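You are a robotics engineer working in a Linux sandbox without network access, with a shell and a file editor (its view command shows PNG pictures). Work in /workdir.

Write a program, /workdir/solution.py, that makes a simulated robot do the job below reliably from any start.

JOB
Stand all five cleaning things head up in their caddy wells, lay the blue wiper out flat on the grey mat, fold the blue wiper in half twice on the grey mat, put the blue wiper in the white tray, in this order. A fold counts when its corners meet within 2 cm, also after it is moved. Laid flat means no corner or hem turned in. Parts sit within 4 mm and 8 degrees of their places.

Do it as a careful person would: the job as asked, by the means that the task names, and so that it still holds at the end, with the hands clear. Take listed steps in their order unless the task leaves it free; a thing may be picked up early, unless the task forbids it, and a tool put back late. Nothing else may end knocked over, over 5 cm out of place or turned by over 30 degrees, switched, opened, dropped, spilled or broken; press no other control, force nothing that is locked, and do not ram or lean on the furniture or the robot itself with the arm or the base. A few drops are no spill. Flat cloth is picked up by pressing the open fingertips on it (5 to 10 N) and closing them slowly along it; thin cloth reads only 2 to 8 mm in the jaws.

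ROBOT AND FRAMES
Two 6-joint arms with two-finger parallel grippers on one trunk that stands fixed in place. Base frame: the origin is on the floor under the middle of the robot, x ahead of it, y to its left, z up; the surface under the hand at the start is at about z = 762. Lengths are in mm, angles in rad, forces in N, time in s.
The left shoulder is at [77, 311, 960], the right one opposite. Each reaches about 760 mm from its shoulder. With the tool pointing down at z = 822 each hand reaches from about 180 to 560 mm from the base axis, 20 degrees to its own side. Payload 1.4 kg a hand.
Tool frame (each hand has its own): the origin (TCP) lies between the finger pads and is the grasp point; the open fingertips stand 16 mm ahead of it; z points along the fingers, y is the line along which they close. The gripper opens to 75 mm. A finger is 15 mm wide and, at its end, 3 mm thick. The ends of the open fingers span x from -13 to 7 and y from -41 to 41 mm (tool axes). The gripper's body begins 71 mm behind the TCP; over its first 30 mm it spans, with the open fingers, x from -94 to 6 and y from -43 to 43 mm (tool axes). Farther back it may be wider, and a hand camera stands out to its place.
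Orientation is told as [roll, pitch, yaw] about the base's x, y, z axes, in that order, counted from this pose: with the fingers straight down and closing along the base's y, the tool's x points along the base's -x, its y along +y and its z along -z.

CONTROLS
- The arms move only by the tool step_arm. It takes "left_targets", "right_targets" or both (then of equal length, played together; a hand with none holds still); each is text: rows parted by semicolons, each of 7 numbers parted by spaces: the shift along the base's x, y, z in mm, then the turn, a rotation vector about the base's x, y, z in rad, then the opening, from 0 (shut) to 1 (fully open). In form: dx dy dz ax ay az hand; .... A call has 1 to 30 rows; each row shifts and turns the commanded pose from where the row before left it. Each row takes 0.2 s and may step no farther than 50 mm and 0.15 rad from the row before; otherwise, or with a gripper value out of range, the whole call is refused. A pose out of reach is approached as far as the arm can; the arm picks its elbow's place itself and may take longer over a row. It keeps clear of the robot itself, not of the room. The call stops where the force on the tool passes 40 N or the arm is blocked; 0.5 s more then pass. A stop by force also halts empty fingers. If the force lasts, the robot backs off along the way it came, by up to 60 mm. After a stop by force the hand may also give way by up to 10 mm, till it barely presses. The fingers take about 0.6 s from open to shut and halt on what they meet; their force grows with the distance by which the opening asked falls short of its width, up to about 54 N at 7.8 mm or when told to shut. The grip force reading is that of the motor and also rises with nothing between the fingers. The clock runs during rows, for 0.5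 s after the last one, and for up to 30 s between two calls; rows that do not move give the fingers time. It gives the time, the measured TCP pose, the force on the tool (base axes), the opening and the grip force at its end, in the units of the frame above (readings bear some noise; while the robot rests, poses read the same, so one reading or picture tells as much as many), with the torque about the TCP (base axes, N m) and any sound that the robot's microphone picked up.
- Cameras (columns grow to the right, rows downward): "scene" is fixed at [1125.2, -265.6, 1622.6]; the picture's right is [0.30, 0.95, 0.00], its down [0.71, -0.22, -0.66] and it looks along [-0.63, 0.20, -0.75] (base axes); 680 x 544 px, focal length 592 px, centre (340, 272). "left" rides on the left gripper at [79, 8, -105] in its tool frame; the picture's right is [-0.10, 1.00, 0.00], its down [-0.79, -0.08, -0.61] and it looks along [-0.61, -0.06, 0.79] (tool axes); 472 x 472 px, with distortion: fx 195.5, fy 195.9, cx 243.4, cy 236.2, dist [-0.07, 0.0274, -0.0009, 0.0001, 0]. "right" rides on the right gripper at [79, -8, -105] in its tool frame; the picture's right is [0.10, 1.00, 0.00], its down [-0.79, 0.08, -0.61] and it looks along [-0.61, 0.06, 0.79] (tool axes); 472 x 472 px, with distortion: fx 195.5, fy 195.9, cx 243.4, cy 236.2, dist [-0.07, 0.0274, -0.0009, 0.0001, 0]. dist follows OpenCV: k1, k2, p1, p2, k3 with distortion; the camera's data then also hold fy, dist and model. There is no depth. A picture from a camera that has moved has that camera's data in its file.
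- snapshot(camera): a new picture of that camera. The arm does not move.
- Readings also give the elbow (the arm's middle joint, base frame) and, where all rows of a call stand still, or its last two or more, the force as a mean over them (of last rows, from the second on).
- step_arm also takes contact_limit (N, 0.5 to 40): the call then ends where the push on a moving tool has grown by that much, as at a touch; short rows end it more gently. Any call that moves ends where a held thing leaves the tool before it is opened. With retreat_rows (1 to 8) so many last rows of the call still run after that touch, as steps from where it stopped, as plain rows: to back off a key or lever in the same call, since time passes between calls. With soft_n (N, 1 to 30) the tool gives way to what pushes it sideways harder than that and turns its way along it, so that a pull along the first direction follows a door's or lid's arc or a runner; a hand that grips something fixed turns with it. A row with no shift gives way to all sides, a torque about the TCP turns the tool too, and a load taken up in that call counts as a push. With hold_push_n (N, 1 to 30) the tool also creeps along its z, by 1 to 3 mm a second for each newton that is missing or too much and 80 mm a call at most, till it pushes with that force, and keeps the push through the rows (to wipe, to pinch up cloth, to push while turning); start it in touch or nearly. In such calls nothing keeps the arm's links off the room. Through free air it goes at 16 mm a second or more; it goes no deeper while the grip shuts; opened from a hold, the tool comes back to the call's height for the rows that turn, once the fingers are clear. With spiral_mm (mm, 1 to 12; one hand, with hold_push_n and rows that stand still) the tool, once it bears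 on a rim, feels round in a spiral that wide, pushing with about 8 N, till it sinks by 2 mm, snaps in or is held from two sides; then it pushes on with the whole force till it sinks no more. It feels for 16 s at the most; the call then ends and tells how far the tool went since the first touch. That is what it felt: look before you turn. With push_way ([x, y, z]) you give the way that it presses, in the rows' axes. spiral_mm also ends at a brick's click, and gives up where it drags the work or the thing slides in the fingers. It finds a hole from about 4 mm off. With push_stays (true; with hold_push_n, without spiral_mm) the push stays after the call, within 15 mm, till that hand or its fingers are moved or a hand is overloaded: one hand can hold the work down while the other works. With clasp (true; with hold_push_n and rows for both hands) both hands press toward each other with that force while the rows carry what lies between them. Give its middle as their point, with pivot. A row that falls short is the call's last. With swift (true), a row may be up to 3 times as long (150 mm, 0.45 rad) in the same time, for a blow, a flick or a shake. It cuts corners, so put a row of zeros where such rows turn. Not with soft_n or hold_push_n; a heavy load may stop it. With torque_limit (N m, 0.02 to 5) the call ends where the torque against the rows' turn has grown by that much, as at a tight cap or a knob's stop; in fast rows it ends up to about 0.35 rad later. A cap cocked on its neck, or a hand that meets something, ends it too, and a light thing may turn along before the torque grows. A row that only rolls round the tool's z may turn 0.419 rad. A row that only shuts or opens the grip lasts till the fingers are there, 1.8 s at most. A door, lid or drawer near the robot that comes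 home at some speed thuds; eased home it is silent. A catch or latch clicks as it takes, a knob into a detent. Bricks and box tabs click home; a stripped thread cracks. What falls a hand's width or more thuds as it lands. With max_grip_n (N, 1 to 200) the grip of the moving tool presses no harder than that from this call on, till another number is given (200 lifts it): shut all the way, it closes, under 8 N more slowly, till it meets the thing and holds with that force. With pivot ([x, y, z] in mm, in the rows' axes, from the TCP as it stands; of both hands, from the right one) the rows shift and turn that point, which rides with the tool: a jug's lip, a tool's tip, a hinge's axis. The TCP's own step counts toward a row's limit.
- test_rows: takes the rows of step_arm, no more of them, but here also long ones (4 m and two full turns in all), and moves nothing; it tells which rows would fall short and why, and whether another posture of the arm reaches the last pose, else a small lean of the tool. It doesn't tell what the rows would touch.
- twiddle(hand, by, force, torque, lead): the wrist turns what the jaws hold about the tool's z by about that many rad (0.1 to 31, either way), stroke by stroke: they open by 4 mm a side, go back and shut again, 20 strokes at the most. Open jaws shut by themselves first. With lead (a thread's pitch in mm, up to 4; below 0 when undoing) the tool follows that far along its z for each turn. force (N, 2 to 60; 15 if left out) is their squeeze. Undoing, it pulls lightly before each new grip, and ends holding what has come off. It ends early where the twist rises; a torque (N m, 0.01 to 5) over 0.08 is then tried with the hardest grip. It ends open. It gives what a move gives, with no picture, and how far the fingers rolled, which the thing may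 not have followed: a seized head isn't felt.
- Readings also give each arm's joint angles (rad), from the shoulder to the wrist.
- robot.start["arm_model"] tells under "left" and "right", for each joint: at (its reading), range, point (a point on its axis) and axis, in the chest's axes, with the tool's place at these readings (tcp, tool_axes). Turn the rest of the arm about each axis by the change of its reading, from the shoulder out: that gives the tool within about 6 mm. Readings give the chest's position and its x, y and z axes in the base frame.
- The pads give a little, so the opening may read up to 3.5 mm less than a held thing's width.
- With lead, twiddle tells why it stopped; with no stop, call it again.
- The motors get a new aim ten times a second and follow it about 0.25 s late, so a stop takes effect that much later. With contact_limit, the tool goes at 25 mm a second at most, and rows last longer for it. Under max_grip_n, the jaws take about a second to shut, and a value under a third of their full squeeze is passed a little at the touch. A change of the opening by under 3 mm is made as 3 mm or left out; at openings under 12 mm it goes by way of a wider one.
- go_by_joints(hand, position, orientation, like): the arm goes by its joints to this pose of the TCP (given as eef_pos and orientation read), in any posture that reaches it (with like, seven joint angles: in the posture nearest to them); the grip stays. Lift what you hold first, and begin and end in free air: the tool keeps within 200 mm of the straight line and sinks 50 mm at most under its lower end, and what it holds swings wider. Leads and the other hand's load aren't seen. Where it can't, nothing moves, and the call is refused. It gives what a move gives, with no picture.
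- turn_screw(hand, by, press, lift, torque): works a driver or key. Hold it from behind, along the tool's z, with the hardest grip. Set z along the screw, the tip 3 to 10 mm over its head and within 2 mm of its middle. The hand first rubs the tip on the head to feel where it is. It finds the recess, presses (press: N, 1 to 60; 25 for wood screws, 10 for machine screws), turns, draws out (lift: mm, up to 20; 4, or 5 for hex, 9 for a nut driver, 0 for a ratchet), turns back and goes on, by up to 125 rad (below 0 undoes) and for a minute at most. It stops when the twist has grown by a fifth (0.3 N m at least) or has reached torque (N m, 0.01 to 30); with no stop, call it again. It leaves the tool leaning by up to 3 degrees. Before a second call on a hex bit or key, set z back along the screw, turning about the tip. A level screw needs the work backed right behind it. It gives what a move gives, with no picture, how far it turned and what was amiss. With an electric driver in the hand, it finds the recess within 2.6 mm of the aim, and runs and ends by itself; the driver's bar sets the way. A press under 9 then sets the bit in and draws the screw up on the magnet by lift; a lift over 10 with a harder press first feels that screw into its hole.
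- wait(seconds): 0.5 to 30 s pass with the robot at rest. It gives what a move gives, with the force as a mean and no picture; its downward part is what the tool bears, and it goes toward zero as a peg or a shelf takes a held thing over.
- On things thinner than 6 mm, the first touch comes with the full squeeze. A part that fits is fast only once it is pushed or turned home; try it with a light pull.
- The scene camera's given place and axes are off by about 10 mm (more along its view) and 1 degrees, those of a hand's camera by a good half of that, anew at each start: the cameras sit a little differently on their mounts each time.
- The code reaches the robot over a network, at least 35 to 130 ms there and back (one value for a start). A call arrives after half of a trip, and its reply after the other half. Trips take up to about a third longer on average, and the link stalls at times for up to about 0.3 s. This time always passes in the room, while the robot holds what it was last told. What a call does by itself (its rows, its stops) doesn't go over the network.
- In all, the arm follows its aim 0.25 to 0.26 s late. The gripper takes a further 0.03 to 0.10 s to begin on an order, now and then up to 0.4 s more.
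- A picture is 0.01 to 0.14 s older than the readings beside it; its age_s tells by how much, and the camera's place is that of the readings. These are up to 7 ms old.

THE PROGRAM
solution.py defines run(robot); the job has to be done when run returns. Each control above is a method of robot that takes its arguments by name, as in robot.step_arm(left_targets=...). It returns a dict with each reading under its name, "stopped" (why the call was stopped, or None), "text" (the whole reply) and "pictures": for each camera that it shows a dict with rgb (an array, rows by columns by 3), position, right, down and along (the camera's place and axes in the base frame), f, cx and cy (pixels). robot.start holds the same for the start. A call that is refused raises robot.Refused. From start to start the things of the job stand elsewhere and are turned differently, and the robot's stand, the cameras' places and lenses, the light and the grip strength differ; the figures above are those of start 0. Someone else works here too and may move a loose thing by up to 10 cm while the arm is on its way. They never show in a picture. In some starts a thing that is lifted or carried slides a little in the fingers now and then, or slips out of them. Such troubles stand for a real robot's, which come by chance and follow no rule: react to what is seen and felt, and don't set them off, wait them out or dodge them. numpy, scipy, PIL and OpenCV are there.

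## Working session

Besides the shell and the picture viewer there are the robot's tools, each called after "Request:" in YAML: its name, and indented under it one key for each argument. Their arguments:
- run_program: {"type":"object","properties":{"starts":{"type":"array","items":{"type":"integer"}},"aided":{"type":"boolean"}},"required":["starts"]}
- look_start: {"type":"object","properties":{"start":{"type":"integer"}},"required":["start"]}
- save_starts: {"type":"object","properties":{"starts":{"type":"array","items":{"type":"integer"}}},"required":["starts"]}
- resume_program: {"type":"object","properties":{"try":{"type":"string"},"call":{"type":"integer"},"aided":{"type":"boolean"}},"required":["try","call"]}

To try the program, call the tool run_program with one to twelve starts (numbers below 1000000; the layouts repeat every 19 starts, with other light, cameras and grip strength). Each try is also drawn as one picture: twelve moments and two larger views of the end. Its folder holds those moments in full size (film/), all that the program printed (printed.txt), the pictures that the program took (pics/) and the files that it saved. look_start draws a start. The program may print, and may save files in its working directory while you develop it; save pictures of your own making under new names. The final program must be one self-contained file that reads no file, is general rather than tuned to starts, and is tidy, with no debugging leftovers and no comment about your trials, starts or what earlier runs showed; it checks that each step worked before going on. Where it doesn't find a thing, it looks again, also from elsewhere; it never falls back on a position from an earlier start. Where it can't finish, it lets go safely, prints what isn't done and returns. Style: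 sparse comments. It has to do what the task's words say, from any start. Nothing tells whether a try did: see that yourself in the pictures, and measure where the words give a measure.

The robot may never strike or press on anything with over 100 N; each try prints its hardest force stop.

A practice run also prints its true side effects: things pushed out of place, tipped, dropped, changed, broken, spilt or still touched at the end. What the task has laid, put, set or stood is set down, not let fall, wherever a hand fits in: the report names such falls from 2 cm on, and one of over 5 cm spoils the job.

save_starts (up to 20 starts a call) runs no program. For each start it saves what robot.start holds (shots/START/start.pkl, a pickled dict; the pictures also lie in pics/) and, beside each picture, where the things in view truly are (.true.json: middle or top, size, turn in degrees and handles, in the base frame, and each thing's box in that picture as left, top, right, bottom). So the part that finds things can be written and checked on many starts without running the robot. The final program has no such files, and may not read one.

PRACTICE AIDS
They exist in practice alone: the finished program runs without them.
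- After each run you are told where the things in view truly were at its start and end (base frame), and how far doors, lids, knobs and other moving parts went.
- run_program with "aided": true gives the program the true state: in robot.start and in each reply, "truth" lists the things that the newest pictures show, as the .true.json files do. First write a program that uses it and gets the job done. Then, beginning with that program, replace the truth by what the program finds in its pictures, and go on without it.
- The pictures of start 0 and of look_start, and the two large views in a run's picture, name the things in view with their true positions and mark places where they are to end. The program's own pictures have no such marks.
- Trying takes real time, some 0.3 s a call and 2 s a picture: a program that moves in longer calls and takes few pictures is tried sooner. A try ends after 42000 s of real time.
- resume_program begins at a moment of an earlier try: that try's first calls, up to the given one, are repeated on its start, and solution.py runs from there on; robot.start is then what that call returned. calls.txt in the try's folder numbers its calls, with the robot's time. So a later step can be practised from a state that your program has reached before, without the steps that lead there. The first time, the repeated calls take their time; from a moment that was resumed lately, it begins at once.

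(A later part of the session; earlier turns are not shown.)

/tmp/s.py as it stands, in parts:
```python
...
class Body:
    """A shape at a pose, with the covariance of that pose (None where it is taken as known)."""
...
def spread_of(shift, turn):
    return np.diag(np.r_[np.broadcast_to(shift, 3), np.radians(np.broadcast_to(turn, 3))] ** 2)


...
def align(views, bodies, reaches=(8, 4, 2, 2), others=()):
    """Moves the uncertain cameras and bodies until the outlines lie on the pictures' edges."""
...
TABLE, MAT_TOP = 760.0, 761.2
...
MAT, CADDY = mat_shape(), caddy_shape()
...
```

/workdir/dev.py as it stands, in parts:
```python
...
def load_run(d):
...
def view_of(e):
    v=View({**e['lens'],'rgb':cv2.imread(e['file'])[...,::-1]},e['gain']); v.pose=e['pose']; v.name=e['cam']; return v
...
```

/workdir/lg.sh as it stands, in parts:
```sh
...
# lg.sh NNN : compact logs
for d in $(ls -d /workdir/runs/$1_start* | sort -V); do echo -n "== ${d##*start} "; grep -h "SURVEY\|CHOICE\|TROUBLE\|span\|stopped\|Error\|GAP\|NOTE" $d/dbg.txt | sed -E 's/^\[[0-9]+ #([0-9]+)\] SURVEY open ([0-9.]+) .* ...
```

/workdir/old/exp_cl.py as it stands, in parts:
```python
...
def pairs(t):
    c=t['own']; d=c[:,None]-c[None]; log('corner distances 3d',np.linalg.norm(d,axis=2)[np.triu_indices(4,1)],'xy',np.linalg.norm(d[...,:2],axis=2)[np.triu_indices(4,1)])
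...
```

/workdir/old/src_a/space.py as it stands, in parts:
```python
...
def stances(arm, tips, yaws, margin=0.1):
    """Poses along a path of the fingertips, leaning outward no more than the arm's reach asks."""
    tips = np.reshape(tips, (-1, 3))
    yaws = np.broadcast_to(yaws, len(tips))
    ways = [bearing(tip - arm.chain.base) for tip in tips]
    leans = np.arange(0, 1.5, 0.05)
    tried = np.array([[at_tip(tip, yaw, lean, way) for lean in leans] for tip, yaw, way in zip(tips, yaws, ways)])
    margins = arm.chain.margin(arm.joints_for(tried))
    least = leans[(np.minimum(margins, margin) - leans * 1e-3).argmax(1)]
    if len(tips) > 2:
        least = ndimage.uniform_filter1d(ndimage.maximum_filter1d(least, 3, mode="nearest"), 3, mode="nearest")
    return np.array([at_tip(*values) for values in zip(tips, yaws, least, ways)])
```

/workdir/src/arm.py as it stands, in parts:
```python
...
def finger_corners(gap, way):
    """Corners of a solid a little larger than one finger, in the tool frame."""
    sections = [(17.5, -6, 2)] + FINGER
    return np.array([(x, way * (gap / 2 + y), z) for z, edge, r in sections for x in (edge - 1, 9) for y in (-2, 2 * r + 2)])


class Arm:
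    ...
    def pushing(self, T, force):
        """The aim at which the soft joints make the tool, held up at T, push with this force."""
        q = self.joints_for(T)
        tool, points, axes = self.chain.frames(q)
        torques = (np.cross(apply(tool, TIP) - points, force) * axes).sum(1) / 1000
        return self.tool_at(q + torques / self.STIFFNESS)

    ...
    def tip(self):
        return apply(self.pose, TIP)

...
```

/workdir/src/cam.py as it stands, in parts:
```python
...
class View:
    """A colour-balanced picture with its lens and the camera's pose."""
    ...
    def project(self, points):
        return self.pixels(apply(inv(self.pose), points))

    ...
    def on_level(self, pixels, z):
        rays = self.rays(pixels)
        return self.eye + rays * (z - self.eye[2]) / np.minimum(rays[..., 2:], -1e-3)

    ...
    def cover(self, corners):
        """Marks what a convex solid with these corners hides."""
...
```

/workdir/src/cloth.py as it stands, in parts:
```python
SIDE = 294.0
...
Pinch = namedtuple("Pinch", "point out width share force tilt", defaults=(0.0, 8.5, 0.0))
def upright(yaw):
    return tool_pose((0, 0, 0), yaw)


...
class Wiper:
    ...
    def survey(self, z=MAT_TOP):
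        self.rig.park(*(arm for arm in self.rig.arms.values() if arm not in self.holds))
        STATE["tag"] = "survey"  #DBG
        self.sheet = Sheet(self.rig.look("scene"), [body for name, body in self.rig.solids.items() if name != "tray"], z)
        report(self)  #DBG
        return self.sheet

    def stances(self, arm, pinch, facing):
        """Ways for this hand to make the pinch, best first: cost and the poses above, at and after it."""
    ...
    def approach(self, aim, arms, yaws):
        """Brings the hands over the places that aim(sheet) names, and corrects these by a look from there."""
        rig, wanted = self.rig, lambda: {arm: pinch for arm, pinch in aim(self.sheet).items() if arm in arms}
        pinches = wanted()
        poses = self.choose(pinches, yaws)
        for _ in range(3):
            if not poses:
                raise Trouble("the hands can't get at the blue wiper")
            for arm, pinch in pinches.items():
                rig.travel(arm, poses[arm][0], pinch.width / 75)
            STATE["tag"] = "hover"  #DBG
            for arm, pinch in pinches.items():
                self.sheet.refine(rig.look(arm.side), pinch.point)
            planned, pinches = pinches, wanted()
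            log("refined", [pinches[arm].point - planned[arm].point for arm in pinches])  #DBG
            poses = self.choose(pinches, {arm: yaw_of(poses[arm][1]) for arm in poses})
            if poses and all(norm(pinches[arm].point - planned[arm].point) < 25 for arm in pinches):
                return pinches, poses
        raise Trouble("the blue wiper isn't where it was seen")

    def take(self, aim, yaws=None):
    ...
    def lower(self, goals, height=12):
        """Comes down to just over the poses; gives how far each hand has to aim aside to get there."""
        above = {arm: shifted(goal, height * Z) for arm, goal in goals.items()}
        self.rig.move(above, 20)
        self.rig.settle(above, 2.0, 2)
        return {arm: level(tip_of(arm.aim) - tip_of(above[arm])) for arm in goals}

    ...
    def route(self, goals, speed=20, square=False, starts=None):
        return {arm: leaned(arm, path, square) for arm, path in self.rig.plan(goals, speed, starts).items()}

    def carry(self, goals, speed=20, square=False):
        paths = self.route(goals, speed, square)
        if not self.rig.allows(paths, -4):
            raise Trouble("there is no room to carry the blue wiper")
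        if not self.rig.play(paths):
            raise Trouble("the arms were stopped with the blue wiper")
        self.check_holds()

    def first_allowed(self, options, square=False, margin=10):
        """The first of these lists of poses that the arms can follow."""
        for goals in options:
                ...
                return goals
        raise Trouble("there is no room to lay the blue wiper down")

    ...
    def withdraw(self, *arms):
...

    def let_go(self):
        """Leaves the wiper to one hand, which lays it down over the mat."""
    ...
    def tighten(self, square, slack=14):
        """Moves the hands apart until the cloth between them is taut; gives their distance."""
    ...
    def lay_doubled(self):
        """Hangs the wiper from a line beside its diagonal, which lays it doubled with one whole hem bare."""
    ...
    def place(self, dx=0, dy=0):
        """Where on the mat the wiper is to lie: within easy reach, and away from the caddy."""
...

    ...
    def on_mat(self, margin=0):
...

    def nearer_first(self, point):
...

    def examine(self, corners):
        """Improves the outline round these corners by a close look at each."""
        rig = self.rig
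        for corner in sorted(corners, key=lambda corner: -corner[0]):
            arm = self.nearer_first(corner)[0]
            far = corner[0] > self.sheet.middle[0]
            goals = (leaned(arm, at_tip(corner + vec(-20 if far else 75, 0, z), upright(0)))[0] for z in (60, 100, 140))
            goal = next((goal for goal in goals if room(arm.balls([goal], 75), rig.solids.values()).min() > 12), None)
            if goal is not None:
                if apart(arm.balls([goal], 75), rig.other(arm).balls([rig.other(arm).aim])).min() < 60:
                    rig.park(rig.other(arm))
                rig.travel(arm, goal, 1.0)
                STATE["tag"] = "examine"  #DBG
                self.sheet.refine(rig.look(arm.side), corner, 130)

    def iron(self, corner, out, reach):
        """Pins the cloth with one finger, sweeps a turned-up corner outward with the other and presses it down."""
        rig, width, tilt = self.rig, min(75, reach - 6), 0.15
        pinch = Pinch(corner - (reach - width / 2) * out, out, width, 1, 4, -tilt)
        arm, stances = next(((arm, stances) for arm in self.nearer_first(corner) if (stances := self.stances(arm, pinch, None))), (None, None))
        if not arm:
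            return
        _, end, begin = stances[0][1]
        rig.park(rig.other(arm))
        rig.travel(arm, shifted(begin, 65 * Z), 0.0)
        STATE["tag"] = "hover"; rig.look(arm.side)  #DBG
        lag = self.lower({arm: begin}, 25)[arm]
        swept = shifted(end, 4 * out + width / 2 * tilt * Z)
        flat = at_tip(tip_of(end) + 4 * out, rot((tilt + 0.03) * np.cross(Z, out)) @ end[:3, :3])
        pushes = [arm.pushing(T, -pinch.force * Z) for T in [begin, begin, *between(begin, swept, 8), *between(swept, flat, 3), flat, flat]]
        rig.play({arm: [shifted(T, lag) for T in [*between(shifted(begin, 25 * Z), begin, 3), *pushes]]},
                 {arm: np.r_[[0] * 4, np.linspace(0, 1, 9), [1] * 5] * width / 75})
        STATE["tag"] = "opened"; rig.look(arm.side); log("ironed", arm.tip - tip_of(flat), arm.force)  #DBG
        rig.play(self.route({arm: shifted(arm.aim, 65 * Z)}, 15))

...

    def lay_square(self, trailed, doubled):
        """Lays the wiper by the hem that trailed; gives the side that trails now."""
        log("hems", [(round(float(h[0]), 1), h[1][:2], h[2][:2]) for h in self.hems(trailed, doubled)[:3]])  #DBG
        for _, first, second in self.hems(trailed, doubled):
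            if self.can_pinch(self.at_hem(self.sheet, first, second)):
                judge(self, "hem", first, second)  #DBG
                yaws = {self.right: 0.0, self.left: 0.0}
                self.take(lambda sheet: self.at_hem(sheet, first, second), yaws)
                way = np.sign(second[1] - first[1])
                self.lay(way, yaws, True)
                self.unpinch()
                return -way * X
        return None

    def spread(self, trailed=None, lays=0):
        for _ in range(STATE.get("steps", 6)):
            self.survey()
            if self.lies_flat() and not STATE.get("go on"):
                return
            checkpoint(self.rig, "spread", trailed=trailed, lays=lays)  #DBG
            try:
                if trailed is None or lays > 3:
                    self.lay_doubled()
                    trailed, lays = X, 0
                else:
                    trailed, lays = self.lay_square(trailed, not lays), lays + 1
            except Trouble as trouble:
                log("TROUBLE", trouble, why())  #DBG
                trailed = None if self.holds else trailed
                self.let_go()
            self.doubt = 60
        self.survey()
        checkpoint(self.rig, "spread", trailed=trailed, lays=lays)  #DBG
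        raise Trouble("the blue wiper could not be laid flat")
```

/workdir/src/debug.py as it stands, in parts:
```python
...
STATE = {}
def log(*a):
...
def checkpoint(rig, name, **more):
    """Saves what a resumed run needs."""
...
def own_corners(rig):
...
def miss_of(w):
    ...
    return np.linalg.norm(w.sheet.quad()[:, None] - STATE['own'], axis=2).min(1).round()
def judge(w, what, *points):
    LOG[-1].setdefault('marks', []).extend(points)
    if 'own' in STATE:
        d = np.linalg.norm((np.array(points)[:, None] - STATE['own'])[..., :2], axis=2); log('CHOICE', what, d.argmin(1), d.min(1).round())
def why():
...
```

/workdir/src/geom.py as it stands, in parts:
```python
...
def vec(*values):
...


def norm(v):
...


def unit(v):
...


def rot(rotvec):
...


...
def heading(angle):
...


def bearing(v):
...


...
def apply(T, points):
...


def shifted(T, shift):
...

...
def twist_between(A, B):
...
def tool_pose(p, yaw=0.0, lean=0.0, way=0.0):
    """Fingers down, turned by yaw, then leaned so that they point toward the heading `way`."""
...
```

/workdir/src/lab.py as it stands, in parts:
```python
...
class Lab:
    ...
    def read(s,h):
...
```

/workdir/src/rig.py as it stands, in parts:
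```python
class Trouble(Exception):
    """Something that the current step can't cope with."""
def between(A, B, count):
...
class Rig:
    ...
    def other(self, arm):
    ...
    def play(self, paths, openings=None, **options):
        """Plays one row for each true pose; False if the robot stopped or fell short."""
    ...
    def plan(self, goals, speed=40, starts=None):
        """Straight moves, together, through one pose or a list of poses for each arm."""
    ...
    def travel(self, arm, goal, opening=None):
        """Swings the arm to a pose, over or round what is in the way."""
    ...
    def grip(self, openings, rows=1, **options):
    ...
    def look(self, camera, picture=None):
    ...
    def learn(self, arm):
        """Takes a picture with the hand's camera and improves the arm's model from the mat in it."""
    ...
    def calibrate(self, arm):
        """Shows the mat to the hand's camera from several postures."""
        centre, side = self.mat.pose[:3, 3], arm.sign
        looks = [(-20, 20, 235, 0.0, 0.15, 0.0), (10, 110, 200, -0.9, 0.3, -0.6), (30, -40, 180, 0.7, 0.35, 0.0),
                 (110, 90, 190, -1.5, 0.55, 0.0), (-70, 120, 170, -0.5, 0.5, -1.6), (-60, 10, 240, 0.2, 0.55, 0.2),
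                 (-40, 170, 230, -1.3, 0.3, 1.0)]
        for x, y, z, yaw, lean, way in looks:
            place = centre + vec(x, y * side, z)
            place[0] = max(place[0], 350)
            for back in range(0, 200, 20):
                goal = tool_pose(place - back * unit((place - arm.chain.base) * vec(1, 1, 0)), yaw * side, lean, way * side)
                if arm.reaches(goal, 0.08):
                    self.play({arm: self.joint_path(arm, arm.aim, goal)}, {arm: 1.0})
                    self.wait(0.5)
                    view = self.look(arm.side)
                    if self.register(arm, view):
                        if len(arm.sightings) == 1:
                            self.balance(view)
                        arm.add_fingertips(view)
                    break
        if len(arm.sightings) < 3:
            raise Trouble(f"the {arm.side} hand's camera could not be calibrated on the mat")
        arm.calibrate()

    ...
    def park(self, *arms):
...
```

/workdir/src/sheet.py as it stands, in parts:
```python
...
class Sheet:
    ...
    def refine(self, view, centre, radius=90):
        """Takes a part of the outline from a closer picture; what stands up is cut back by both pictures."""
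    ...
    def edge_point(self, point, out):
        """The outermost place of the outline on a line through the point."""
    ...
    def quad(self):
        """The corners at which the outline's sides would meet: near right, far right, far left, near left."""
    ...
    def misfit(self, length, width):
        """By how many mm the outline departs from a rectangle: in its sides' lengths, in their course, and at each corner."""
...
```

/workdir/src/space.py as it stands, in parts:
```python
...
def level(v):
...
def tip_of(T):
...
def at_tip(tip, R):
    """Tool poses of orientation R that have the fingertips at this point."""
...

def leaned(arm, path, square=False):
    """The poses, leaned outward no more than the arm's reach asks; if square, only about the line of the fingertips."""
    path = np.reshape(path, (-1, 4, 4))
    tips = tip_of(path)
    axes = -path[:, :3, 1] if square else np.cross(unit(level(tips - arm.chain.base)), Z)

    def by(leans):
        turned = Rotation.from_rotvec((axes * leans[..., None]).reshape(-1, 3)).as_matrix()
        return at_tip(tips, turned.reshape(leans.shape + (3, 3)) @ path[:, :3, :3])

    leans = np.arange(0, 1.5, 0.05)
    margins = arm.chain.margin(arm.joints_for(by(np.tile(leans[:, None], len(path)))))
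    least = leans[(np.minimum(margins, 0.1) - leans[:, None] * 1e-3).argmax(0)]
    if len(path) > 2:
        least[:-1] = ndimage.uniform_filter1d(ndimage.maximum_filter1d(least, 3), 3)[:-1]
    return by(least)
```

```bash
cd /workdir && cat > an4.py <<'E'
exec(open('dev.py').read())
for run in sys.argv[1:]:
  D=load_run('runs/'+run); mat=Body(MAT,D['mat'])
  for e in D['log']:
    if e['cam']=='scene' or e['tag'] not in ('examine','hover',None): continue
    v=view_of(e); a=e['cam']; told=v.pose
    for way in (-1,1): v.cover(apply(e['tools'][a], finger_corners(e['gaps'][a], way)))
    v.spread=spread_of(5,1.5); align([v],[mat],(18,12,8,5,3,2,2))
    c=View({**e['lens'],'rgb':np.zeros((4,4,3),np.uint8)}); tip=tip_of(e['tools'][a]); P=vec(tip[0],tip[1],MAT_TOP); px=v.project(P); now=v.pose; v.pose=told
    print(e['n'],a[0],(e['tag'] or '-')[0],'age %.2f'%e['lens']['age_s'],'found %d'%mat.found,(twist_between(told,now)*vec(1,1,1,57,57,57)).round(1),'ground',(v.on_level(px,MAT_TOP)-P)[:2].round(1),'q',e['joints'][a].round(1))
E
python3 an4.py 043_start6 040_start6
```

```text
120 r e age 0.01 found 84 [-0.3 -1.4 -0.1  0.2  0.2 -0.2] ground [1.2 1.2] q [0.2 1.2 0.6 1.3 1.6 0.2]
122 l e age 0.05 found 79 [-8.4 -4.1 -0.3 -0.3  0.6 -0.5] ground [11.1  5.8] q [0.4 1.1 0.6 1.2 1.6 0.3]
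124 r e age 0.02 found 103 [-0.2  0.1  0.6 -0.   0.2 -0.2] ground [0.6 0.2] q [0.4 0.5 1.8 0.9 1.6 0.3]
126 l e age 0.02 found 73 [0.7 0.6 0.1 0.1 0.1 0.2] ground [-0.4 -1.2] q [0.6 0.5 1.8 0.8 1.6 0.5]
129 r h age 0.03 found 78 [ 0.3  0.9 -0.2 -0.2  0.3  0. ] ground [ 0.5 -0.2] q [0.5 0.5 1.8 1.1 1.6 1.2]
137 r e age 0.03 found 82 [-0.6 -0.6 -0.4  0.1  0.3 -0.1] ground [2.  0.5] q [0.2 1.2 0.5 1.3 1.6 0.2]
139 l e age 0.05 found 79 [-7.6 -3.7  0.2 -0.3  0.3 -0.5] ground [8.9 5.5] q [0.4 1.1 0.6 1.2 1.6 0.3]
141 r e age 0.04 found 103 [-0.3 -0.3  0.3 -0.1  0.2 -0.2] ground [1.1 1. ] q [0.4 0.5 1.8 0.9 1.6 0.3]
143 l e age 0.04 found 73 [0.8 0.5 0.1 0.2 0.1 0.2] ground [-0.3 -1.3] q [0.6 0.5 1.8 0.8 1.6 0.5]
146 l h age 0.03 found 73 [-4.4  0.1 -1.9  0.   0.5 -0.1] ground [ 7.1 -0.9] q [ 0.5  1.1  0.6  1.2  1.8 -0.3]
6 r - age 0.03 found 134 [-0.7 -0.3 -0.2  0.  -0.1 -0. ] ground [0.3 0.1] q [0.7 0.5 1.1 1.4 1.7 0.7]
9 r - age 0.04 found 175 [-0.1 -0.1 -0.   0.  -0.   0. ] ground [0. 0.] q [ 0.5  0.4  1.4  1.   1.5 -0.4]
12 r - age 0.04 found 120 [ 0.4  0.6 -0.1 -0.   0.  -0.1] ground [-0.2 -0.2] q [0.8 0.8 0.9 1.2 1.8 1.4]
15 r - age 0.04 found 132 [-0.2 -0.3 -0.1  0.  -0.   0. ] ground [0. 0.] q [ 0.6  0.6  1.2  0.9  1.9 -1. ]
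18 r - age 0.04 found 176 [ 0.3  0.   0.2 -0.   0.   0. ] ground [-0.1 -0. ] q [ 0.4  0.3  1.7  1.   1.1 -0.1]
21 r - age 0.02 found 143 [ 0.4  1.5  0.  -0.1  0.  -0.1] ground [-0.2 -0.5] q [0.9 0.4 1.2 1.2 2.  1. ]
24 r - age 0.02 found 131 [-0.4  0.4  0.2 -0.1 -0.1  0. ] ground [ 0.  -0.1] q [ 0.7  0.4  1.4  1.4  1.9 -0.7]
28 l - age 0.04 found 126 [ 1.3 -1.1  0.5  0.1  0.1 -0. ] ground [-0.6  0.3] q [0.7 0.6 1.  1.4 1.7 0.7]
31 l - age 0.02 found 163 [ 0.9  0.   0.2  0.   0.1 -0. ] ground [-0.3 -0.1] q [ 0.6  0.4  1.4  0.9  1.6 -0.4]
34 l - age 0.03 found 115 [ 0.7 -0.5 -0.   0.1  0.1  0. ] ground [-0.3  0.2] q [0.8 0.7 1.  1.1 1.9 1.4]
37 l - age 0.02 found 130 [ 0.8 -0.3  0.1  0.1  0.1 -0. ] ground [-0.2  0. ] q [ 0.7  0.6  1.3  0.7  1.9 -1. ]
40 l - age 0.02 found 172 [ 0.1 -0.   0.1  0.   0.   0. ] ground [-0.  0.] q [ 0.4  0.2  1.8  0.8  1.2 -0.1]
43 l - age 0.03 found 141 [ 0.4  0.1  0.1 -0.   0.  -0. ] ground [-0.2 -0. ] q [1.  0.3 1.3 1.1 2.1 1. ]
46 l - age 0.04 found 123 [-0.3 -0.5  0.3  0.1 -0.  -0. ] ground [-0.  0.] q [ 0.7  0.3  1.4  1.3  1.9 -0.7]
50 r h age 0.04 found 111 [ 0.2 -1.5 -0.7  0.1  0.1 -0.2] ground [-0.1  1.4] q [ 0.3  0.4  1.9  0.8  1.6 -0.9]
64 l h age 0.02 found 52 [ 0.6  0.3 -0.8 -0.   0.1  0.1] ground [-0.5 -0.5] q [ 1.1  0.8  1.1  0.9  1.5 -0.8]
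91 r h age 0.04 found 82 [-0.4 -0.7  0.4  0.   0.2  0. ] ground [1.  0.5] q [0.3 1.  0.9 1.4 1.5 0.2]
92 l h age 0.02 found 91 [ 0.5 -0.6  1.  -0.   0.1 -0.2] ground [-0.4  1. ] q [0.6 0.7 1.4 0.9 1.7 0.6]
```

```bash
cd /workdir && cat src/shape.py src/kin.py
```

```text
class Shape:
    """A stack of round or oblong sections along z: (foot, top, half size at foot, at top, colour)."""

    def __init__(self, sections, step=3.0, beside=None):
        self.sections, self.step, self.beside = sections, step, beside
        self.round = np.isscalar(sections[0][2])
        self.length = max(section[1] for section in sections)
        self.radius = max(norm(np.atleast_1d(half)) for section in sections for half in section[2:4])
        self.edges = []
        for foot, top, low, high, colour in sections:
            if colour:
                self.add_solid(self.ring(low, foot), self.ring(high, top), colour)

    def ring(self, half, z):
        if self.round:
            angles = np.arange(40) * np.pi / 20
            return np.c_[half * np.cos(angles), half * np.sin(angles), np.full(40, z)]
        return np.c_[np.array([[1, -1], [1, 1], [-1, 1], [-1, -1]]) * half, np.full(4, z)]

    def add_edge(self, a, b, faces, colour):
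        count = max(1, round(norm(b - a) / self.step))
        for f in (np.arange(count) + 0.5) / count:
            self.edges.append((a + f * (b - a), unit(b - a), *faces, min(1.0, norm(b - a) / self.step), colour))
        self.table = None

    def add_solid(self, low, high, colour):
        sides = unit(np.cross(np.roll(low, -1, 0) - low, high - low))
        for k, side in enumerate(sides):
            after = (k + 1) % len(low)
            self.add_edge(low[k], low[after], (side, -Z, side - Z), colour)
            self.add_edge(high[k], high[after], (side, Z, side + Z), colour)
            self.add_edge(low[k], high[k], (side, sides[k - 1], side + sides[k - 1]), colour)

    def add_rim(self, ring, colour, hole=False):
        """The border of a level face: an edge from whichever side above it is seen."""
        for a, b in zip(ring, np.roll(ring, -1, 0)):
            self.add_edge(a, b, (Z, -Z, np.cross(b - a, -Z if hole else Z)), colour)

    def gap(self, local):
        """Distance of points from the surface, below zero inside."""
        gaps = []
        for foot, top, low, high, _ in self.sections:
            f = np.clip((local[..., 2] - foot) / (top - foot), 0, 1)
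            if self.round:
                across = [np.hypot(local[..., 0], local[..., 1]) - (low + f * (high - low))]
            else:
                across = [np.abs(local[..., k]) - (low[k] + f * (high[k] - low[k])) for k in (0, 1)]
            parts = np.array(across + [np.maximum(foot - local[..., 2], local[..., 2] - top)])
            gaps.append(np.sqrt((np.maximum(parts, 0) ** 2).sum(0)) + np.minimum(parts.max(0), 0))
        return np.min(gaps, 0)

    def outline(self, eye):
        """Points of the outline seen from eye, with tangent, outward direction, weight and colour."""
        if self.table is None:
            self.table = [np.array(column) for column in zip(*self.edges)]
        point, tangent, first, second, out, weight, colour = self.table
        toward = unit(eye - point)
        keep = ((first * toward).sum(1) > 0) != ((second * toward).sum(1) > 0)
        return point[keep], tangent[keep], unit(out[keep]), weight[keep], colour[keep]


class Body:
    """A shape at a pose, with the covariance of that pose (None where it is taken as known)."""

    def __init__(self, shape, T=None, spread=None):
        self.shape, self.pose, self.spread = shape, T, spread
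        self.found = self.share = 0.0

    def gap(self, points):
        return self.shape.gap(apply(inv(self.pose), points))


def spread_of(shift, turn):
    return np.diag(np.r_[np.broadcast_to(shift, 3), np.radians(np.broadcast_to(turn, 3))] ** 2)


def hidden(points, eye, solids):
    out = np.zeros(len(points), bool)
    if len(points) and solids:
        runs = np.r_[np.arange(2, 30, 3.0), np.arange(30, 220, 6.0)]
        along = points[:, None] + unit(eye - points)[:, None] * runs[:, None]
        for solid in solids:
            out |= solid.gap(along).min(1) < -0.3
    return out


def find_edges(view, pixels, normals, colours, reach, beside):
    """Searches along each normal for the place where its colour ends."""
    offsets = np.arange(-reach - 3, reach + 3.01, 0.5)
    profile = view.sample(pixels[:, None] + normals[:, None] * offsets[:, None])
    width = len(offsets) - 12
    part = lambda shift: profile[:, 6 + shift:6 + shift + width]
    inner, outer = (part(-3) + part(-4)) / 2, (part(3) + part(4)) / 2
    slope = np.linalg.norm(part(1) - part(-1), axis=2)
    score = np.zeros(slope.shape)
    for colour in set(colours):
        rows = colours == colour
        other = likeness(outer[rows], beside) if beside else 1 - likeness(outer[rows], colour)
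        if colour == "slate":
            other = np.maximum(other, np.clip((inner[rows].sum(2) / (outer[rows].sum(2) + 1) - 1.1) * 4, 0, 1))
        score[rows] = likeness(inner[rows], colour) * other
    score *= slope / (slope + 0.06 * inner.max(2) + 3) * np.exp(-0.4 * (offsets[6:-6] / reach) ** 2)
    score[:, 1:-1] *= (slope[:, 1:-1] >= slope[:, :-2]) & (slope[:, 1:-1] >= slope[:, 2:])
    best = score[:, 1:-1].argmax(1) + 1
    rows = np.arange(len(pixels))
    before, peak, after = (slope[rows, best + k] for k in (-1, 0, 1))
    found = offsets[6:-6][best] + 0.25 * (before - after) / np.minimum(before - 2 * peak + after, -1e-3)
    found = pixels + normals * found[:, None]
    return found, (score[rows, best] > 0.15) & view.shows(found)


def match_outline(view, body, reach, solids):
    point, tangent, out, weight, colour = body.shape.outline(apply(inv(body.pose), view.eye))
    world = apply(body.pose, point)
    pixels = view.project(world)
    keep = view.shows(pixels)
    keep[keep] = ~hidden(world[keep], view.eye, solids)
    if not keep.any():
        return None
    point, world, pixels, weight = point[keep], world[keep], pixels[keep], weight[keep]
    tangent = view.project(world + 0.1 * tangent[keep] @ body.pose[:3, :3].T) - pixels
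    normal = unit(np.c_[tangent[:, 1], -tangent[:, 0]])
    outward = view.project(world + 0.1 * out[keep] @ body.pose[:3, :3].T) - pixels
    normal *= np.where((outward * normal).sum(1) < 0, -1, 1)[:, None]
    weight = weight * np.minimum(np.linalg.norm(tangent, axis=1) * 10 * body.shape.step / 3, 1.5)
    found, good = find_edges(view, pixels, normal, colour[keep], reach, body.shape.beside)
    return point[good], found[good], normal[good], weight[good], weight.sum()


def align(views, bodies, reaches=(8, 4, 2, 2), others=()):
    """Moves the uncertain cameras and bodies until the outlines lie on the pictures' edges."""
    free = [item for item in (*views, *bodies) if item.spread is not None]
    slot = {id(item): slice(6 * k, 6 * k + 6) for k, item in enumerate(free)}
    start = [item.pose for item in free]
    prior = np.zeros((6 * len(free),) * 2)
    for item in free:
        prior[slot[id(item)], slot[id(item)]] = np.linalg.inv(item.spread)
    x = np.zeros(len(prior))
    solids = [body for body in (*bodies, *others) if body.shape.length > 3]
    for reach in reaches:
        matches = [(view, body, match_outline(view, body, reach, solids)) for view in views for body in bodies]
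        matches = [match for match in matches if match[2] is not None]
        for scale in (reach / 2, reach / 4, reach / 5):
            info, pull = np.zeros_like(prior), np.zeros_like(x)
            tally = {id(body): [0.0, 1e-6] for body in bodies}
            for view, body, (point, found, normal, weight, total) in matches:
                world = apply(body.pose, point)
                pixels = view.project(world)
                miss = ((pixels - found) * normal).sum(1)
                slope = np.stack([((view.project(world + 0.1 * a) - pixels) * normal).sum(1) * 10 for a in (X, Y, Z)], 1)
                J = np.zeros((len(point), len(x)))
                for item, sign in ((view, -1), (body, 1)):
                    if id(item) in slot:
                        J[:, slot[id(item)]] = sign * np.c_[slope, np.cross(world - item.pose[:3, 3], slope)]
                w = weight / (1 + (miss / max(scale, 0.5)) ** 2) ** 2 / (0.7 + 0.3 * reach) ** 2 * 2
                info += J.T @ (J * w[:, None])
                pull += J.T @ (w * miss)
                tally[id(body)][0] += weight[np.abs(miss) < 1.2].sum()
                tally[id(body)][1] += total
            if free:
                x -= np.linalg.solve(info + prior, pull + prior @ x)
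            for item, first in zip(free, start):
                item.pose = nudged(first, x[slot[id(item)]])
    for body in bodies:
        body.found, body.share = tally[id(body)][0], tally[id(body)][0] / tally[id(body)][1]
    for item in free:
        item.info = info[slot[id(item)], slot[id(item)]]
def turns(axis, angles):
    """Rotation matrices about one axis for an array of angles."""
    K = np.cross(np.eye(3), axis)
    angles = np.asarray(angles, float)[..., None, None]
    return np.eye(3) + np.sin(angles) * K + (1 - np.cos(angles)) * (K @ K)


class Chain:
    """Kinematics of an arm with a base turn, three parallel joints and two crossing wrist joints."""

    JOINTS = [0, 1, 3, 4, 5, 6]

    def __init__(self, start, side):
        model = start["arm_model"][side]
        chest = pose(start["chest position"])
        pick = lambda key: np.array(model[key], float)[self.JOINTS]
        self.at, self.range = pick("at"), pick("range")
        self.point, self.axis = apply(chest, pick("point")), unit(pick("axis"))
        R = Rotation.from_matrix(np.array(model["tool_axes"], float).T).as_matrix()
        self.tool = chest @ pose(model["tcp"], R)
        self.base = self.point[0]
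        self.outward = np.cross(self.axis[1], Z)
        wrist = self.point[4] + self.axis[4] * ((self.point[5] - self.point[4]) @ self.axis[4])
        self.wrist = apply(inv(self.tool), wrist)
        self.links = self.in_plane(np.array([*self.point[1:4], wrist]))

    def in_plane(self, points):
        """Height plus i times reach: a turn of the parallel joints is then a complex factor."""
        return points[..., 2] + 1j * ((points - self.base) @ self.outward)

    def frames(self, q):
        """Tool pose, joint points and joint axes for joint angles (..., 6)."""
        q = np.asarray(q, float)
        R, t = np.broadcast_to(np.eye(3), q.shape[:-1] + (3, 3)), np.zeros(3)
        points, axes = [], []
        for j in range(6):
            points.append(R @ self.point[j] + t)
            axes.append(R @ self.axis[j])
            R = R @ turns(self.axis[j], q[..., j] - self.at[j])
            t = points[j] - R @ self.point[j]
        T = np.zeros(q.shape[:-1] + (4, 4))
        T[..., :3, :3], T[..., :3, 3], T[..., 3, 3] = R, t, 1
        return T @ self.tool, np.stack(points, -2), np.stack(axes, -2)

    def forward(self, q):
        return self.frames(q)[0]

    def inverse(self, T):
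        """Joint angles (elbow up) for tool poses (..., 4, 4); beyond its reach the elbow's is far out of range."""
        R = T[..., :3, :3]
        wrist = R @ self.wrist + T[..., :3, 3] - self.base
        swing = wrap(np.arctan2(wrist[..., 1], wrist[..., 0]) - bearing(self.outward))
        M = turns(Z, -swing) @ R @ self.tool[:3, :3].T
        across, fifth, sixth = self.axis[1], self.axis[4], self.axis[5]
        aim = M @ sixth
        slope, level = across @ np.cross(fifth, sixth), across @ sixth
        sway = np.arcsin(np.clip(aim @ across * np.sign(slope), -1, 1)) - np.arctan(level / slope)
        flat = lambda v: v[..., 2] + 1j * (v @ self.outward)
        pitch = np.angle(flat(aim) / flat(turns(fifth, sway) @ sixth))
        spun = np.swapaxes(turns(across, pitch) @ turns(fifth, sway), -1, -2) @ M @ fifth
        roll = np.arctan2(spun @ np.cross(sixth, fifth), spun @ fifth)
        upper, fore, last = np.diff(self.links)
        span = (wrist[..., 2] + self.base[2] + 1j * np.hypot(wrist[..., 0], wrist[..., 1])
                - last * np.exp(1j * pitch) - self.links[0])
        cosine = (np.abs(span) ** 2 - abs(upper) ** 2 - abs(fore) ** 2) / (2 * abs(upper) * abs(fore))
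        elbow = np.arccos(np.clip(cosine, -1, 1)) - np.angle(fore / upper)
        shoulder = np.angle(span / (upper + fore * np.exp(1j * elbow)))
        q = self.at + np.stack([swing * self.axis[0, 2], shoulder, elbow - np.clip(cosine - 1, 0, 0.2) * 5,
                                pitch - shoulder - elbow, sway, roll], -1)
        middle = self.range.mean(1)
        return middle + wrap(q - middle)

    def margin(self, q):
        """How far the joints are from their ends; a nearly straight elbow counts as one."""
        low = self.range[:, 0] + vec(0, 0, 0.25, 0, 0.1, 0)
        high = self.range[:, 1] - vec(0, 0, 0, 0, 0.1, 0)
        return np.minimum(q - low, high - q).min(-1)

    def loads(self, q):
        """Rough gravity torques on the joints, N m."""
        T, points, axes = self.frames(q)
        hand = T[..., :3, :3] @ vec(-45, 0, -90) + T[..., :3, 3]
        centres = np.concatenate([(points[..., 1:5, :] + points[..., 2:6, :]) / 2, hand[..., None, :]], -2)
        weights = vec(11.8, 8.8, 4.4, 3.9, 6.9) * (np.arange(1, 6) >= np.arange(6)[:, None])
        moments = weights @ centres - weights.sum(1)[:, None] * points
        return (np.cross(moments, -Z) * axes).sum(-1) / 1000
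```

```bash
cd /workdir && python3 - <<'E'
s=open('src/rig.py').read()
s=s.replace("(-40, 170, 230, -1.3, 0.3, 1.0)]","(-40, 170, 230, -1.3, 0.3, 1.0), (230, 30, 155, -0.3, 0.45, -0.3)]")
s=s.replace("for back in range(0, 200, 20):","for back in range(0, 300, 15):")
open('src/rig.py','w').write(s)

s=open('src/cloth.py').read()
s=s.replace("self.sheet.refine(rig.look(arm.side), pinch.point)","self.sheet.refine(rig.learn(arm), pinch.point)")
s=s.replace("self.sheet.refine(rig.look(arm.side), corner, 130)","self.sheet.refine(rig.learn(arm), corner, 130)")
# iron
a=s.index('    def iron'); b=s.index('    def lay_square')
s=s[:a]+'''    def stance(self, pinch, arms):
        return next(((arm, stances[0][1]) for arm in arms if (stances := self.stances(arm, pinch, None))), (None, None))

    def iron(self, corner, out, reach):
        """Pins the cloth with one finger, sweeps a turned-up corner outward with the other and presses it down."""
        rig, width, tilt = self.rig, min(75, reach - 6), 0.15
        pinch = Pinch(corner - (reach - width / 2 - 9) * out, out, width, 1 + 18 / width, 4, -tilt)
        arm, poses = self.stance(pinch, self.nearer_first(corner))
        if not arm:
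            return
        _, end, begin = poses
        rig.park(rig.other(arm))
        rig.travel(arm, leaned(arm, shifted(begin, 65 * Z))[0], 0.0)
        STATE["tag"] = "hover"; rig.look(arm.side)  #DBG
        lag = self.lower({arm: begin}, 25)[arm]
        swept = shifted(end, width / 2 * tilt * Z)
        flat = at_tip(tip_of(end), rot((tilt + 0.03) * np.cross(Z, out)) @ end[:3, :3])
        pushes = [arm.pushing(T, -pinch.force * Z) for T in [begin, begin, *between(begin, swept, 8), *between(swept, flat, 3), flat, flat]]
        path = np.array([shifted(T, lag) for T in [*between(shifted(begin, 25 * Z), begin, 3), *pushes]])
        rig.play({arm: leaned(arm, path, True, 0.02)}, {arm: np.r_[[0] * 4, np.linspace(0, 1, 9), [1] * 5] * width / 75})
        STATE["tag"] = "opened"; rig.look(arm.side); log("ironed", arm.tip - tip_of(flat), arm.force)  #DBG
        rig.play(self.route({arm: shifted(arm.aim, 65 * Z)}, 15))

    def flaws(self):
        """How far the spread wiper is from flat: in size, along its hems, and at each corner as seen from two sides."""
        blunt = self.sheet.misfit(SIDE, SIDE)[2]
        self.examine(self.sheet.quad())
        size, stray, closer = self.sheet.misfit(SIDE, SIDE)
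        log("NOTE flaws", round(size), round(stray), blunt.round(), closer.round(), "true", miss_of(self))  #DBG
        return size, stray, np.sort([blunt, closer], 0)

    def across(self, sheet, share):
        """Pinches on the left and right hems, this share of the way from the near corners to the far ones."""
        corners, pinches = sheet.quad(), {}
        for arm, near, far in ((self.right, *corners[:2]), (self.left, *corners[:1:-1])):
            along = unit(far - near)
            out = arm.sign * np.cross(Z, along)
            pinches[arm] = Pinch(sheet.edge_point(near + share * (far - near), out) - 12 * out, along, 42)
        return pinches

    def lay_ridge(self, share):
        """Lifts the wiper by a line from left to right and lays it down doubled along that line, which comes to lie nearest."""
        yaws = {arm: -arm.sign * np.pi / 2 for arm in (self.right, self.left)}
        self.take(lambda sheet: self.across(sheet, share), yaws)
        drop, span, middle = share * SIDE, norm(self.left.tip - self.right.tip), (self.left.tip + self.right.tip) / 2

        def poses(spots, span):
            tilts = [np.interp(spot[2] - MAT_TOP, (30, 120), (0.7, 0)) for spot in spots]
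            return {arm: [at_tip(spot + arm.sign * span / 2 * Y, rot(-tilt * Y) @ tool_pose((0, 0, 0), yaw, 0.3, yaw)[:3, :3])
                          for spot, tilt in zip(spots, tilts)] for arm, yaw in yaws.items()}

        self.carry(poses([vec(*middle[:2], MAT_TOP + drop + 10)], span), 20)
        span = self.tighten(False, 9)
        STATE["tag"] = "hang"; self.rig.look("scene")  #DBG
        end = vec(max(self.mat[0] - 170, 315), self.place()[1] + STATE.get("aside", 0), MAT_TOP)
        steps = lambda drag: ((drop + drag, drop + 10), (drag + 20, 40), (drag - 20, 22), (0, 7))
        self.carry(self.first_allowed((poses([end + vec(dx + back, dy, z) for back, z in steps(drag)], span)
                                       for drag in (55, 35) for dx in (0, 15, 30) for dy in (0, -15, 15)), False, 4), 18)
        STATE["tag"] = "down"; self.rig.look("scene"); [self.rig.look(a.side) for a in yaws]  #DBG
        slides = {arm: [arm.aim, *between(arm.aim, shifted(arm.aim, vec(0, 45 * arm.sign, 7)), 6)] for arm in yaws}
        self.rig.play(slides, {arm: np.linspace(0.12, 0.22, 7) for arm in yaws})
        self.withdraw(*yaws)

    def fold_over(self, tilt=0.2):
        """Scoops up both layers at one end of the strip and carries them over to the other end."""
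        rig = self.rig

        def end_of(sheet, side):
            corners = sheet.quad()
            (near, far), out = corners[:1:-1] if side > 0 else corners[:2], side * unit(corners[2:].sum(0) - corners[:2].sum(0))
            return sheet.edge_point(near + 0.57 * (far - near), out), out

        def scoop(sheet):
            edge, out = end_of(sheet, 1)
            return Pinch(edge - 15 * out, out, 44, 1, 10, 0.04)

        def arc(T):
            (edge, out), (goal, _) = end_of(self.sheet, 1), end_of(self.sheet, -1)
            span, way = norm(goal - edge) - 25, unit(goal - edge)
            steps = ((45, 45, 0), (80, 80, 0), (span / 2 + 20, 100, 0.2), (span - 50, 65, 0.6), (span - 20, 35, 1), (span, 14, 1), (span + 40, 16, 1))
            return [at_tip(edge + run * way + z * Z, rot(share * tilt * np.cross(Z, way)) @ T[:3, :3]) for run, z, share in steps]

        arm, _ = self.stance(scoop(self.sheet), STATE.get("folders", (self.right, self.left)))
        self.take(lambda sheet: {arm: scoop(sheet)})
        if arm.gap < 2.4:
            log("NOTE one layer")  #DBG
        path = arc(self.holds[arm][1])
        self.carry({arm: path[:-1]}, 15)
        STATE["tag"] = "down"; rig.look("scene"); rig.look(arm.side)  #DBG
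        rig.grip({arm: 0.15}, 2)
        rig.play(self.route({arm: path[-1]}, 8))
        self.withdraw(arm)

    def pat(self, point, out):
        """Presses a curled edge outward and down."""
        pinch = Pinch(point, np.cross(Z, out), 0, 0, 9)
        arm, poses = self.stance(pinch, self.nearer_first(point))
        if arm:
            self.rig.travel(arm, leaned(arm, shifted(poses[0], -25 * out))[0], 0.0)
            down = [shifted(poses[1], 28 * Z - 18 * out), shifted(poses[1], 13 * Z - 5 * out), shifted(poses[1], 4 * Z)]
            self.rig.play({arm: self.rig.plan({arm: down}, 10)[arm] + [arm.pushing(poses[1], (0, 0, -pinch.force))] * 7})
            self.rig.play(self.route({arm: poses[0]}, 12))

    def put_away(self):
        """Squeezes the stack of corners, which keeps them together, and trails the packet into the tray."""
        rig, arm, tray, depth = self.rig, self.right, self.rig.solids["tray"].pose, 30

        def squeeze(sheet):
            corner = sheet.quad()[1]
            out = unit(corner - sheet.middle)
            return {arm: Pinch(corner - depth * out, np.cross(Z, out), 75)}

        out = unit(self.sheet.quad()[1] - self.sheet.middle)
        self.take(squeeze, {arm: bearing(out)})
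        start, floor = tip_of(self.holds[arm][1]), vec(*tray[:2, 3], TABLE + 4)
        at = lambda point, way: at_tip(point, upright(bearing(way)))
        rise = [at(start + 70 * Z - 25 * out, out), at(start + 215 * Z - 110 * out, out)]
        ways = sorted((heading(bearing(tray[:3, 0]) + k * np.pi / 4) for k in (1, 3, 5, 7)), key=lambda way: -way @ out)
        steps = ((170, 215), (160, 170), (90, 100), (30, 35), (0, 6))
        near = unit(level(arm.chain.base - floor))
        self.carry(self.first_allowed(({arm: [arm.aim, *rise] + [at(floor + nearer * near + (SIDE / 8 ** 0.5 - depth - back) * way + z * Z, way) for back, z in steps]}
                                       for nearer in (0, 12, 24) for way in ways), False, 0), 18)
        STATE["tag"] = "down"; rig.look("scene"); rig.look(arm.side)  #DBG
        rig.grip({arm: 0.8}, 4)
        self.withdraw(arm)

'''+s[b:]
a=s.index('    def spread(')
s=s[:a]+'''    def tidy(self):
        """Irons curled corners; tells whether the wiper then lies flat, and whether a corner is turned under."""
        size, stray, (least, most) = self.flaws()
        if most.max() > 9:
            for corner, blunt in zip(self.sheet.quad(), most):
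                if blunt > 9:
                    self.iron(corner, unit(corner - self.sheet.middle), np.clip(2 * blunt + 15, 52, 81))
            self.survey()
            size, stray, (least, most) = self.flaws()
        under = least.max() > 10 or most.max() > 17
        return size < 11 and stray < 9 and not under and self.on_mat(), under

    def spread(self, trailed=None, lays=0):
        for _ in range(STATE.get("steps", 10)):
            try:
                self.survey()
                checkpoint(self.rig, "spread", trailed=trailed, lays=lays)  #DBG
                flat, under = self.tidy() if max(self.sheet.misfit(SIDE, SIDE)[:2]) < 22 else (False, False)
                if flat:
                    return
                if under:
                    self.lay_ridge(0.69)
                    trailed, lays = X, 0
                elif trailed is None or lays > 3:
                    self.lay_doubled()
                    trailed, lays = X, 0
                else:
                    trailed, lays = self.lay_square(trailed, not lays), lays + 1
            except Trouble as trouble:
                log("TROUBLE", trouble, why())  #DBG
                trailed = None if self.holds else trailed
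                self.let_go()
            self.doubt = 60
        self.survey()
        raise Trouble("the blue wiper could not be laid flat")
'''
open('src/cloth.py','w').write(s)
s=open('src/space.py').read()
s=s.replace("def leaned(arm, path, square=False):","def leaned(arm, path, square=False, margin=0.1):").replace("np.minimum(margins, 0.1)","np.minimum(margins, margin)")
open('src/space.py','w').write(s)
s=open('src/debug.py').read()
s=s.replace("def judge(","""def pairs(w, tag):
    c = own_corners(w.rig)
    if c is None: return log('PAIRS', tag, 'unseen')
    d = np.linalg.norm(c[:, None] - c, axis=2)[np.triu_indices(4, 1)]; e = np.linalg.norm((c[:, None] - c)[..., :2], axis=2)[np.triu_indices(4, 1)]
    log('PAIRS', tag, d[d < 100].round(), 'xy', e[d < 100].round(), 'rel', (c - vec(*c[0, :2], MAT_TOP)).round().astype(int).tolist())
def judge(""")
open('src/debug.py','w').write(s)
E
sed -i 's/GAP\\|NOTE"/GAP\\|NOTE\\|PAIRS"/; s/s\/CHOICE \/\/;/s\/CHOICE \/\/; s\/PAIRS \/\/; s\/ rel .*\/\/;/' lg.sh; cat lg.sh; cat an2.py
```

```text
#!/bin/bash
# lg.sh NNN : compact logs
for d in $(ls -d /workdir/runs/$1_start* | sort -V); do echo -n "== ${d##*start} "; grep -h "SURVEY\|CHOICE\|TROUBLE\|span\|stopped\|Error\|GAP\|NOTE\|PAIRS" $d/dbg.txt | sed -E 's/^\[[0-9]+ #([0-9]+)\] SURVEY open ([0-9.]+) .*misfit (\[[^]]*\]).* D (\[[^]]*\]) z (\[[^]]*\]).*/|#\1 \2/; s/^\[[0-9]+ #[0-9]+\] //; s/span ([0-9]+).*/s\1/; s/CHOICE //; s/PAIRS //; s/ rel .*//; s/NOTE //; s/lifted (.)[a-z]+ GAP /\1/; s/stopped stopped in row.*held thing left.*/LEFT/; s/\. *\]/]/g; s/\[ +/[/g' | cut -c1-200 | tr '\n' ' '; echo; done
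exec(open('fake.py').read())
log=lambda *a:None
def poly(S,pts):
    m=np.zeros(S.GRID.shape[:2],np.uint8); cv2.fillPoly(m,[np.int32((np.array(pts)[:,:2]-S.GRID[0,0,:2])[:,::-1]/S.CELL)],1); S.blue=np.float32(m); S.trace(); return S
for st in (0,1,2,3,4,5,6,7,9,11,13,16):
  for var in (0,1):
    run=f'runs/036_start{st}'; cp=sorted(glob.glob(run+'/cp*spread.pkl'))[0]; rig,D=fake_rig(cp); w=Wiper(rig); w.sheet=logged_sheet(run,D['n']); rig.robot.taut=310; N=[0]
    rig.robot.start["pictures"]["scene"]["position"]=[1000.01+var*.1,0,1600]
    def sv(z=0):
        t=w.right.tip; N[0]+=1; rig.park(*(a for a in rig.arms.values() if a not in w.holds))
        return poly(w.sheet,[t+vec(0,-30,0),t+vec(90,280,0),t+vec(0,370,0),t+vec(-90,280,0)])
    w.survey=sv
    try: w.lay_doubled(); rig.park(); print(st,var,'ok',end='; ')
    except Trouble as t:
        import traceback; print(st,var,rig.mat.pose[:2,3].round(),N,'TROUBLE',t,why(),[f.name+str(f.lineno) for f in traceback.extract_tb(t.__traceback__)][2:])
```

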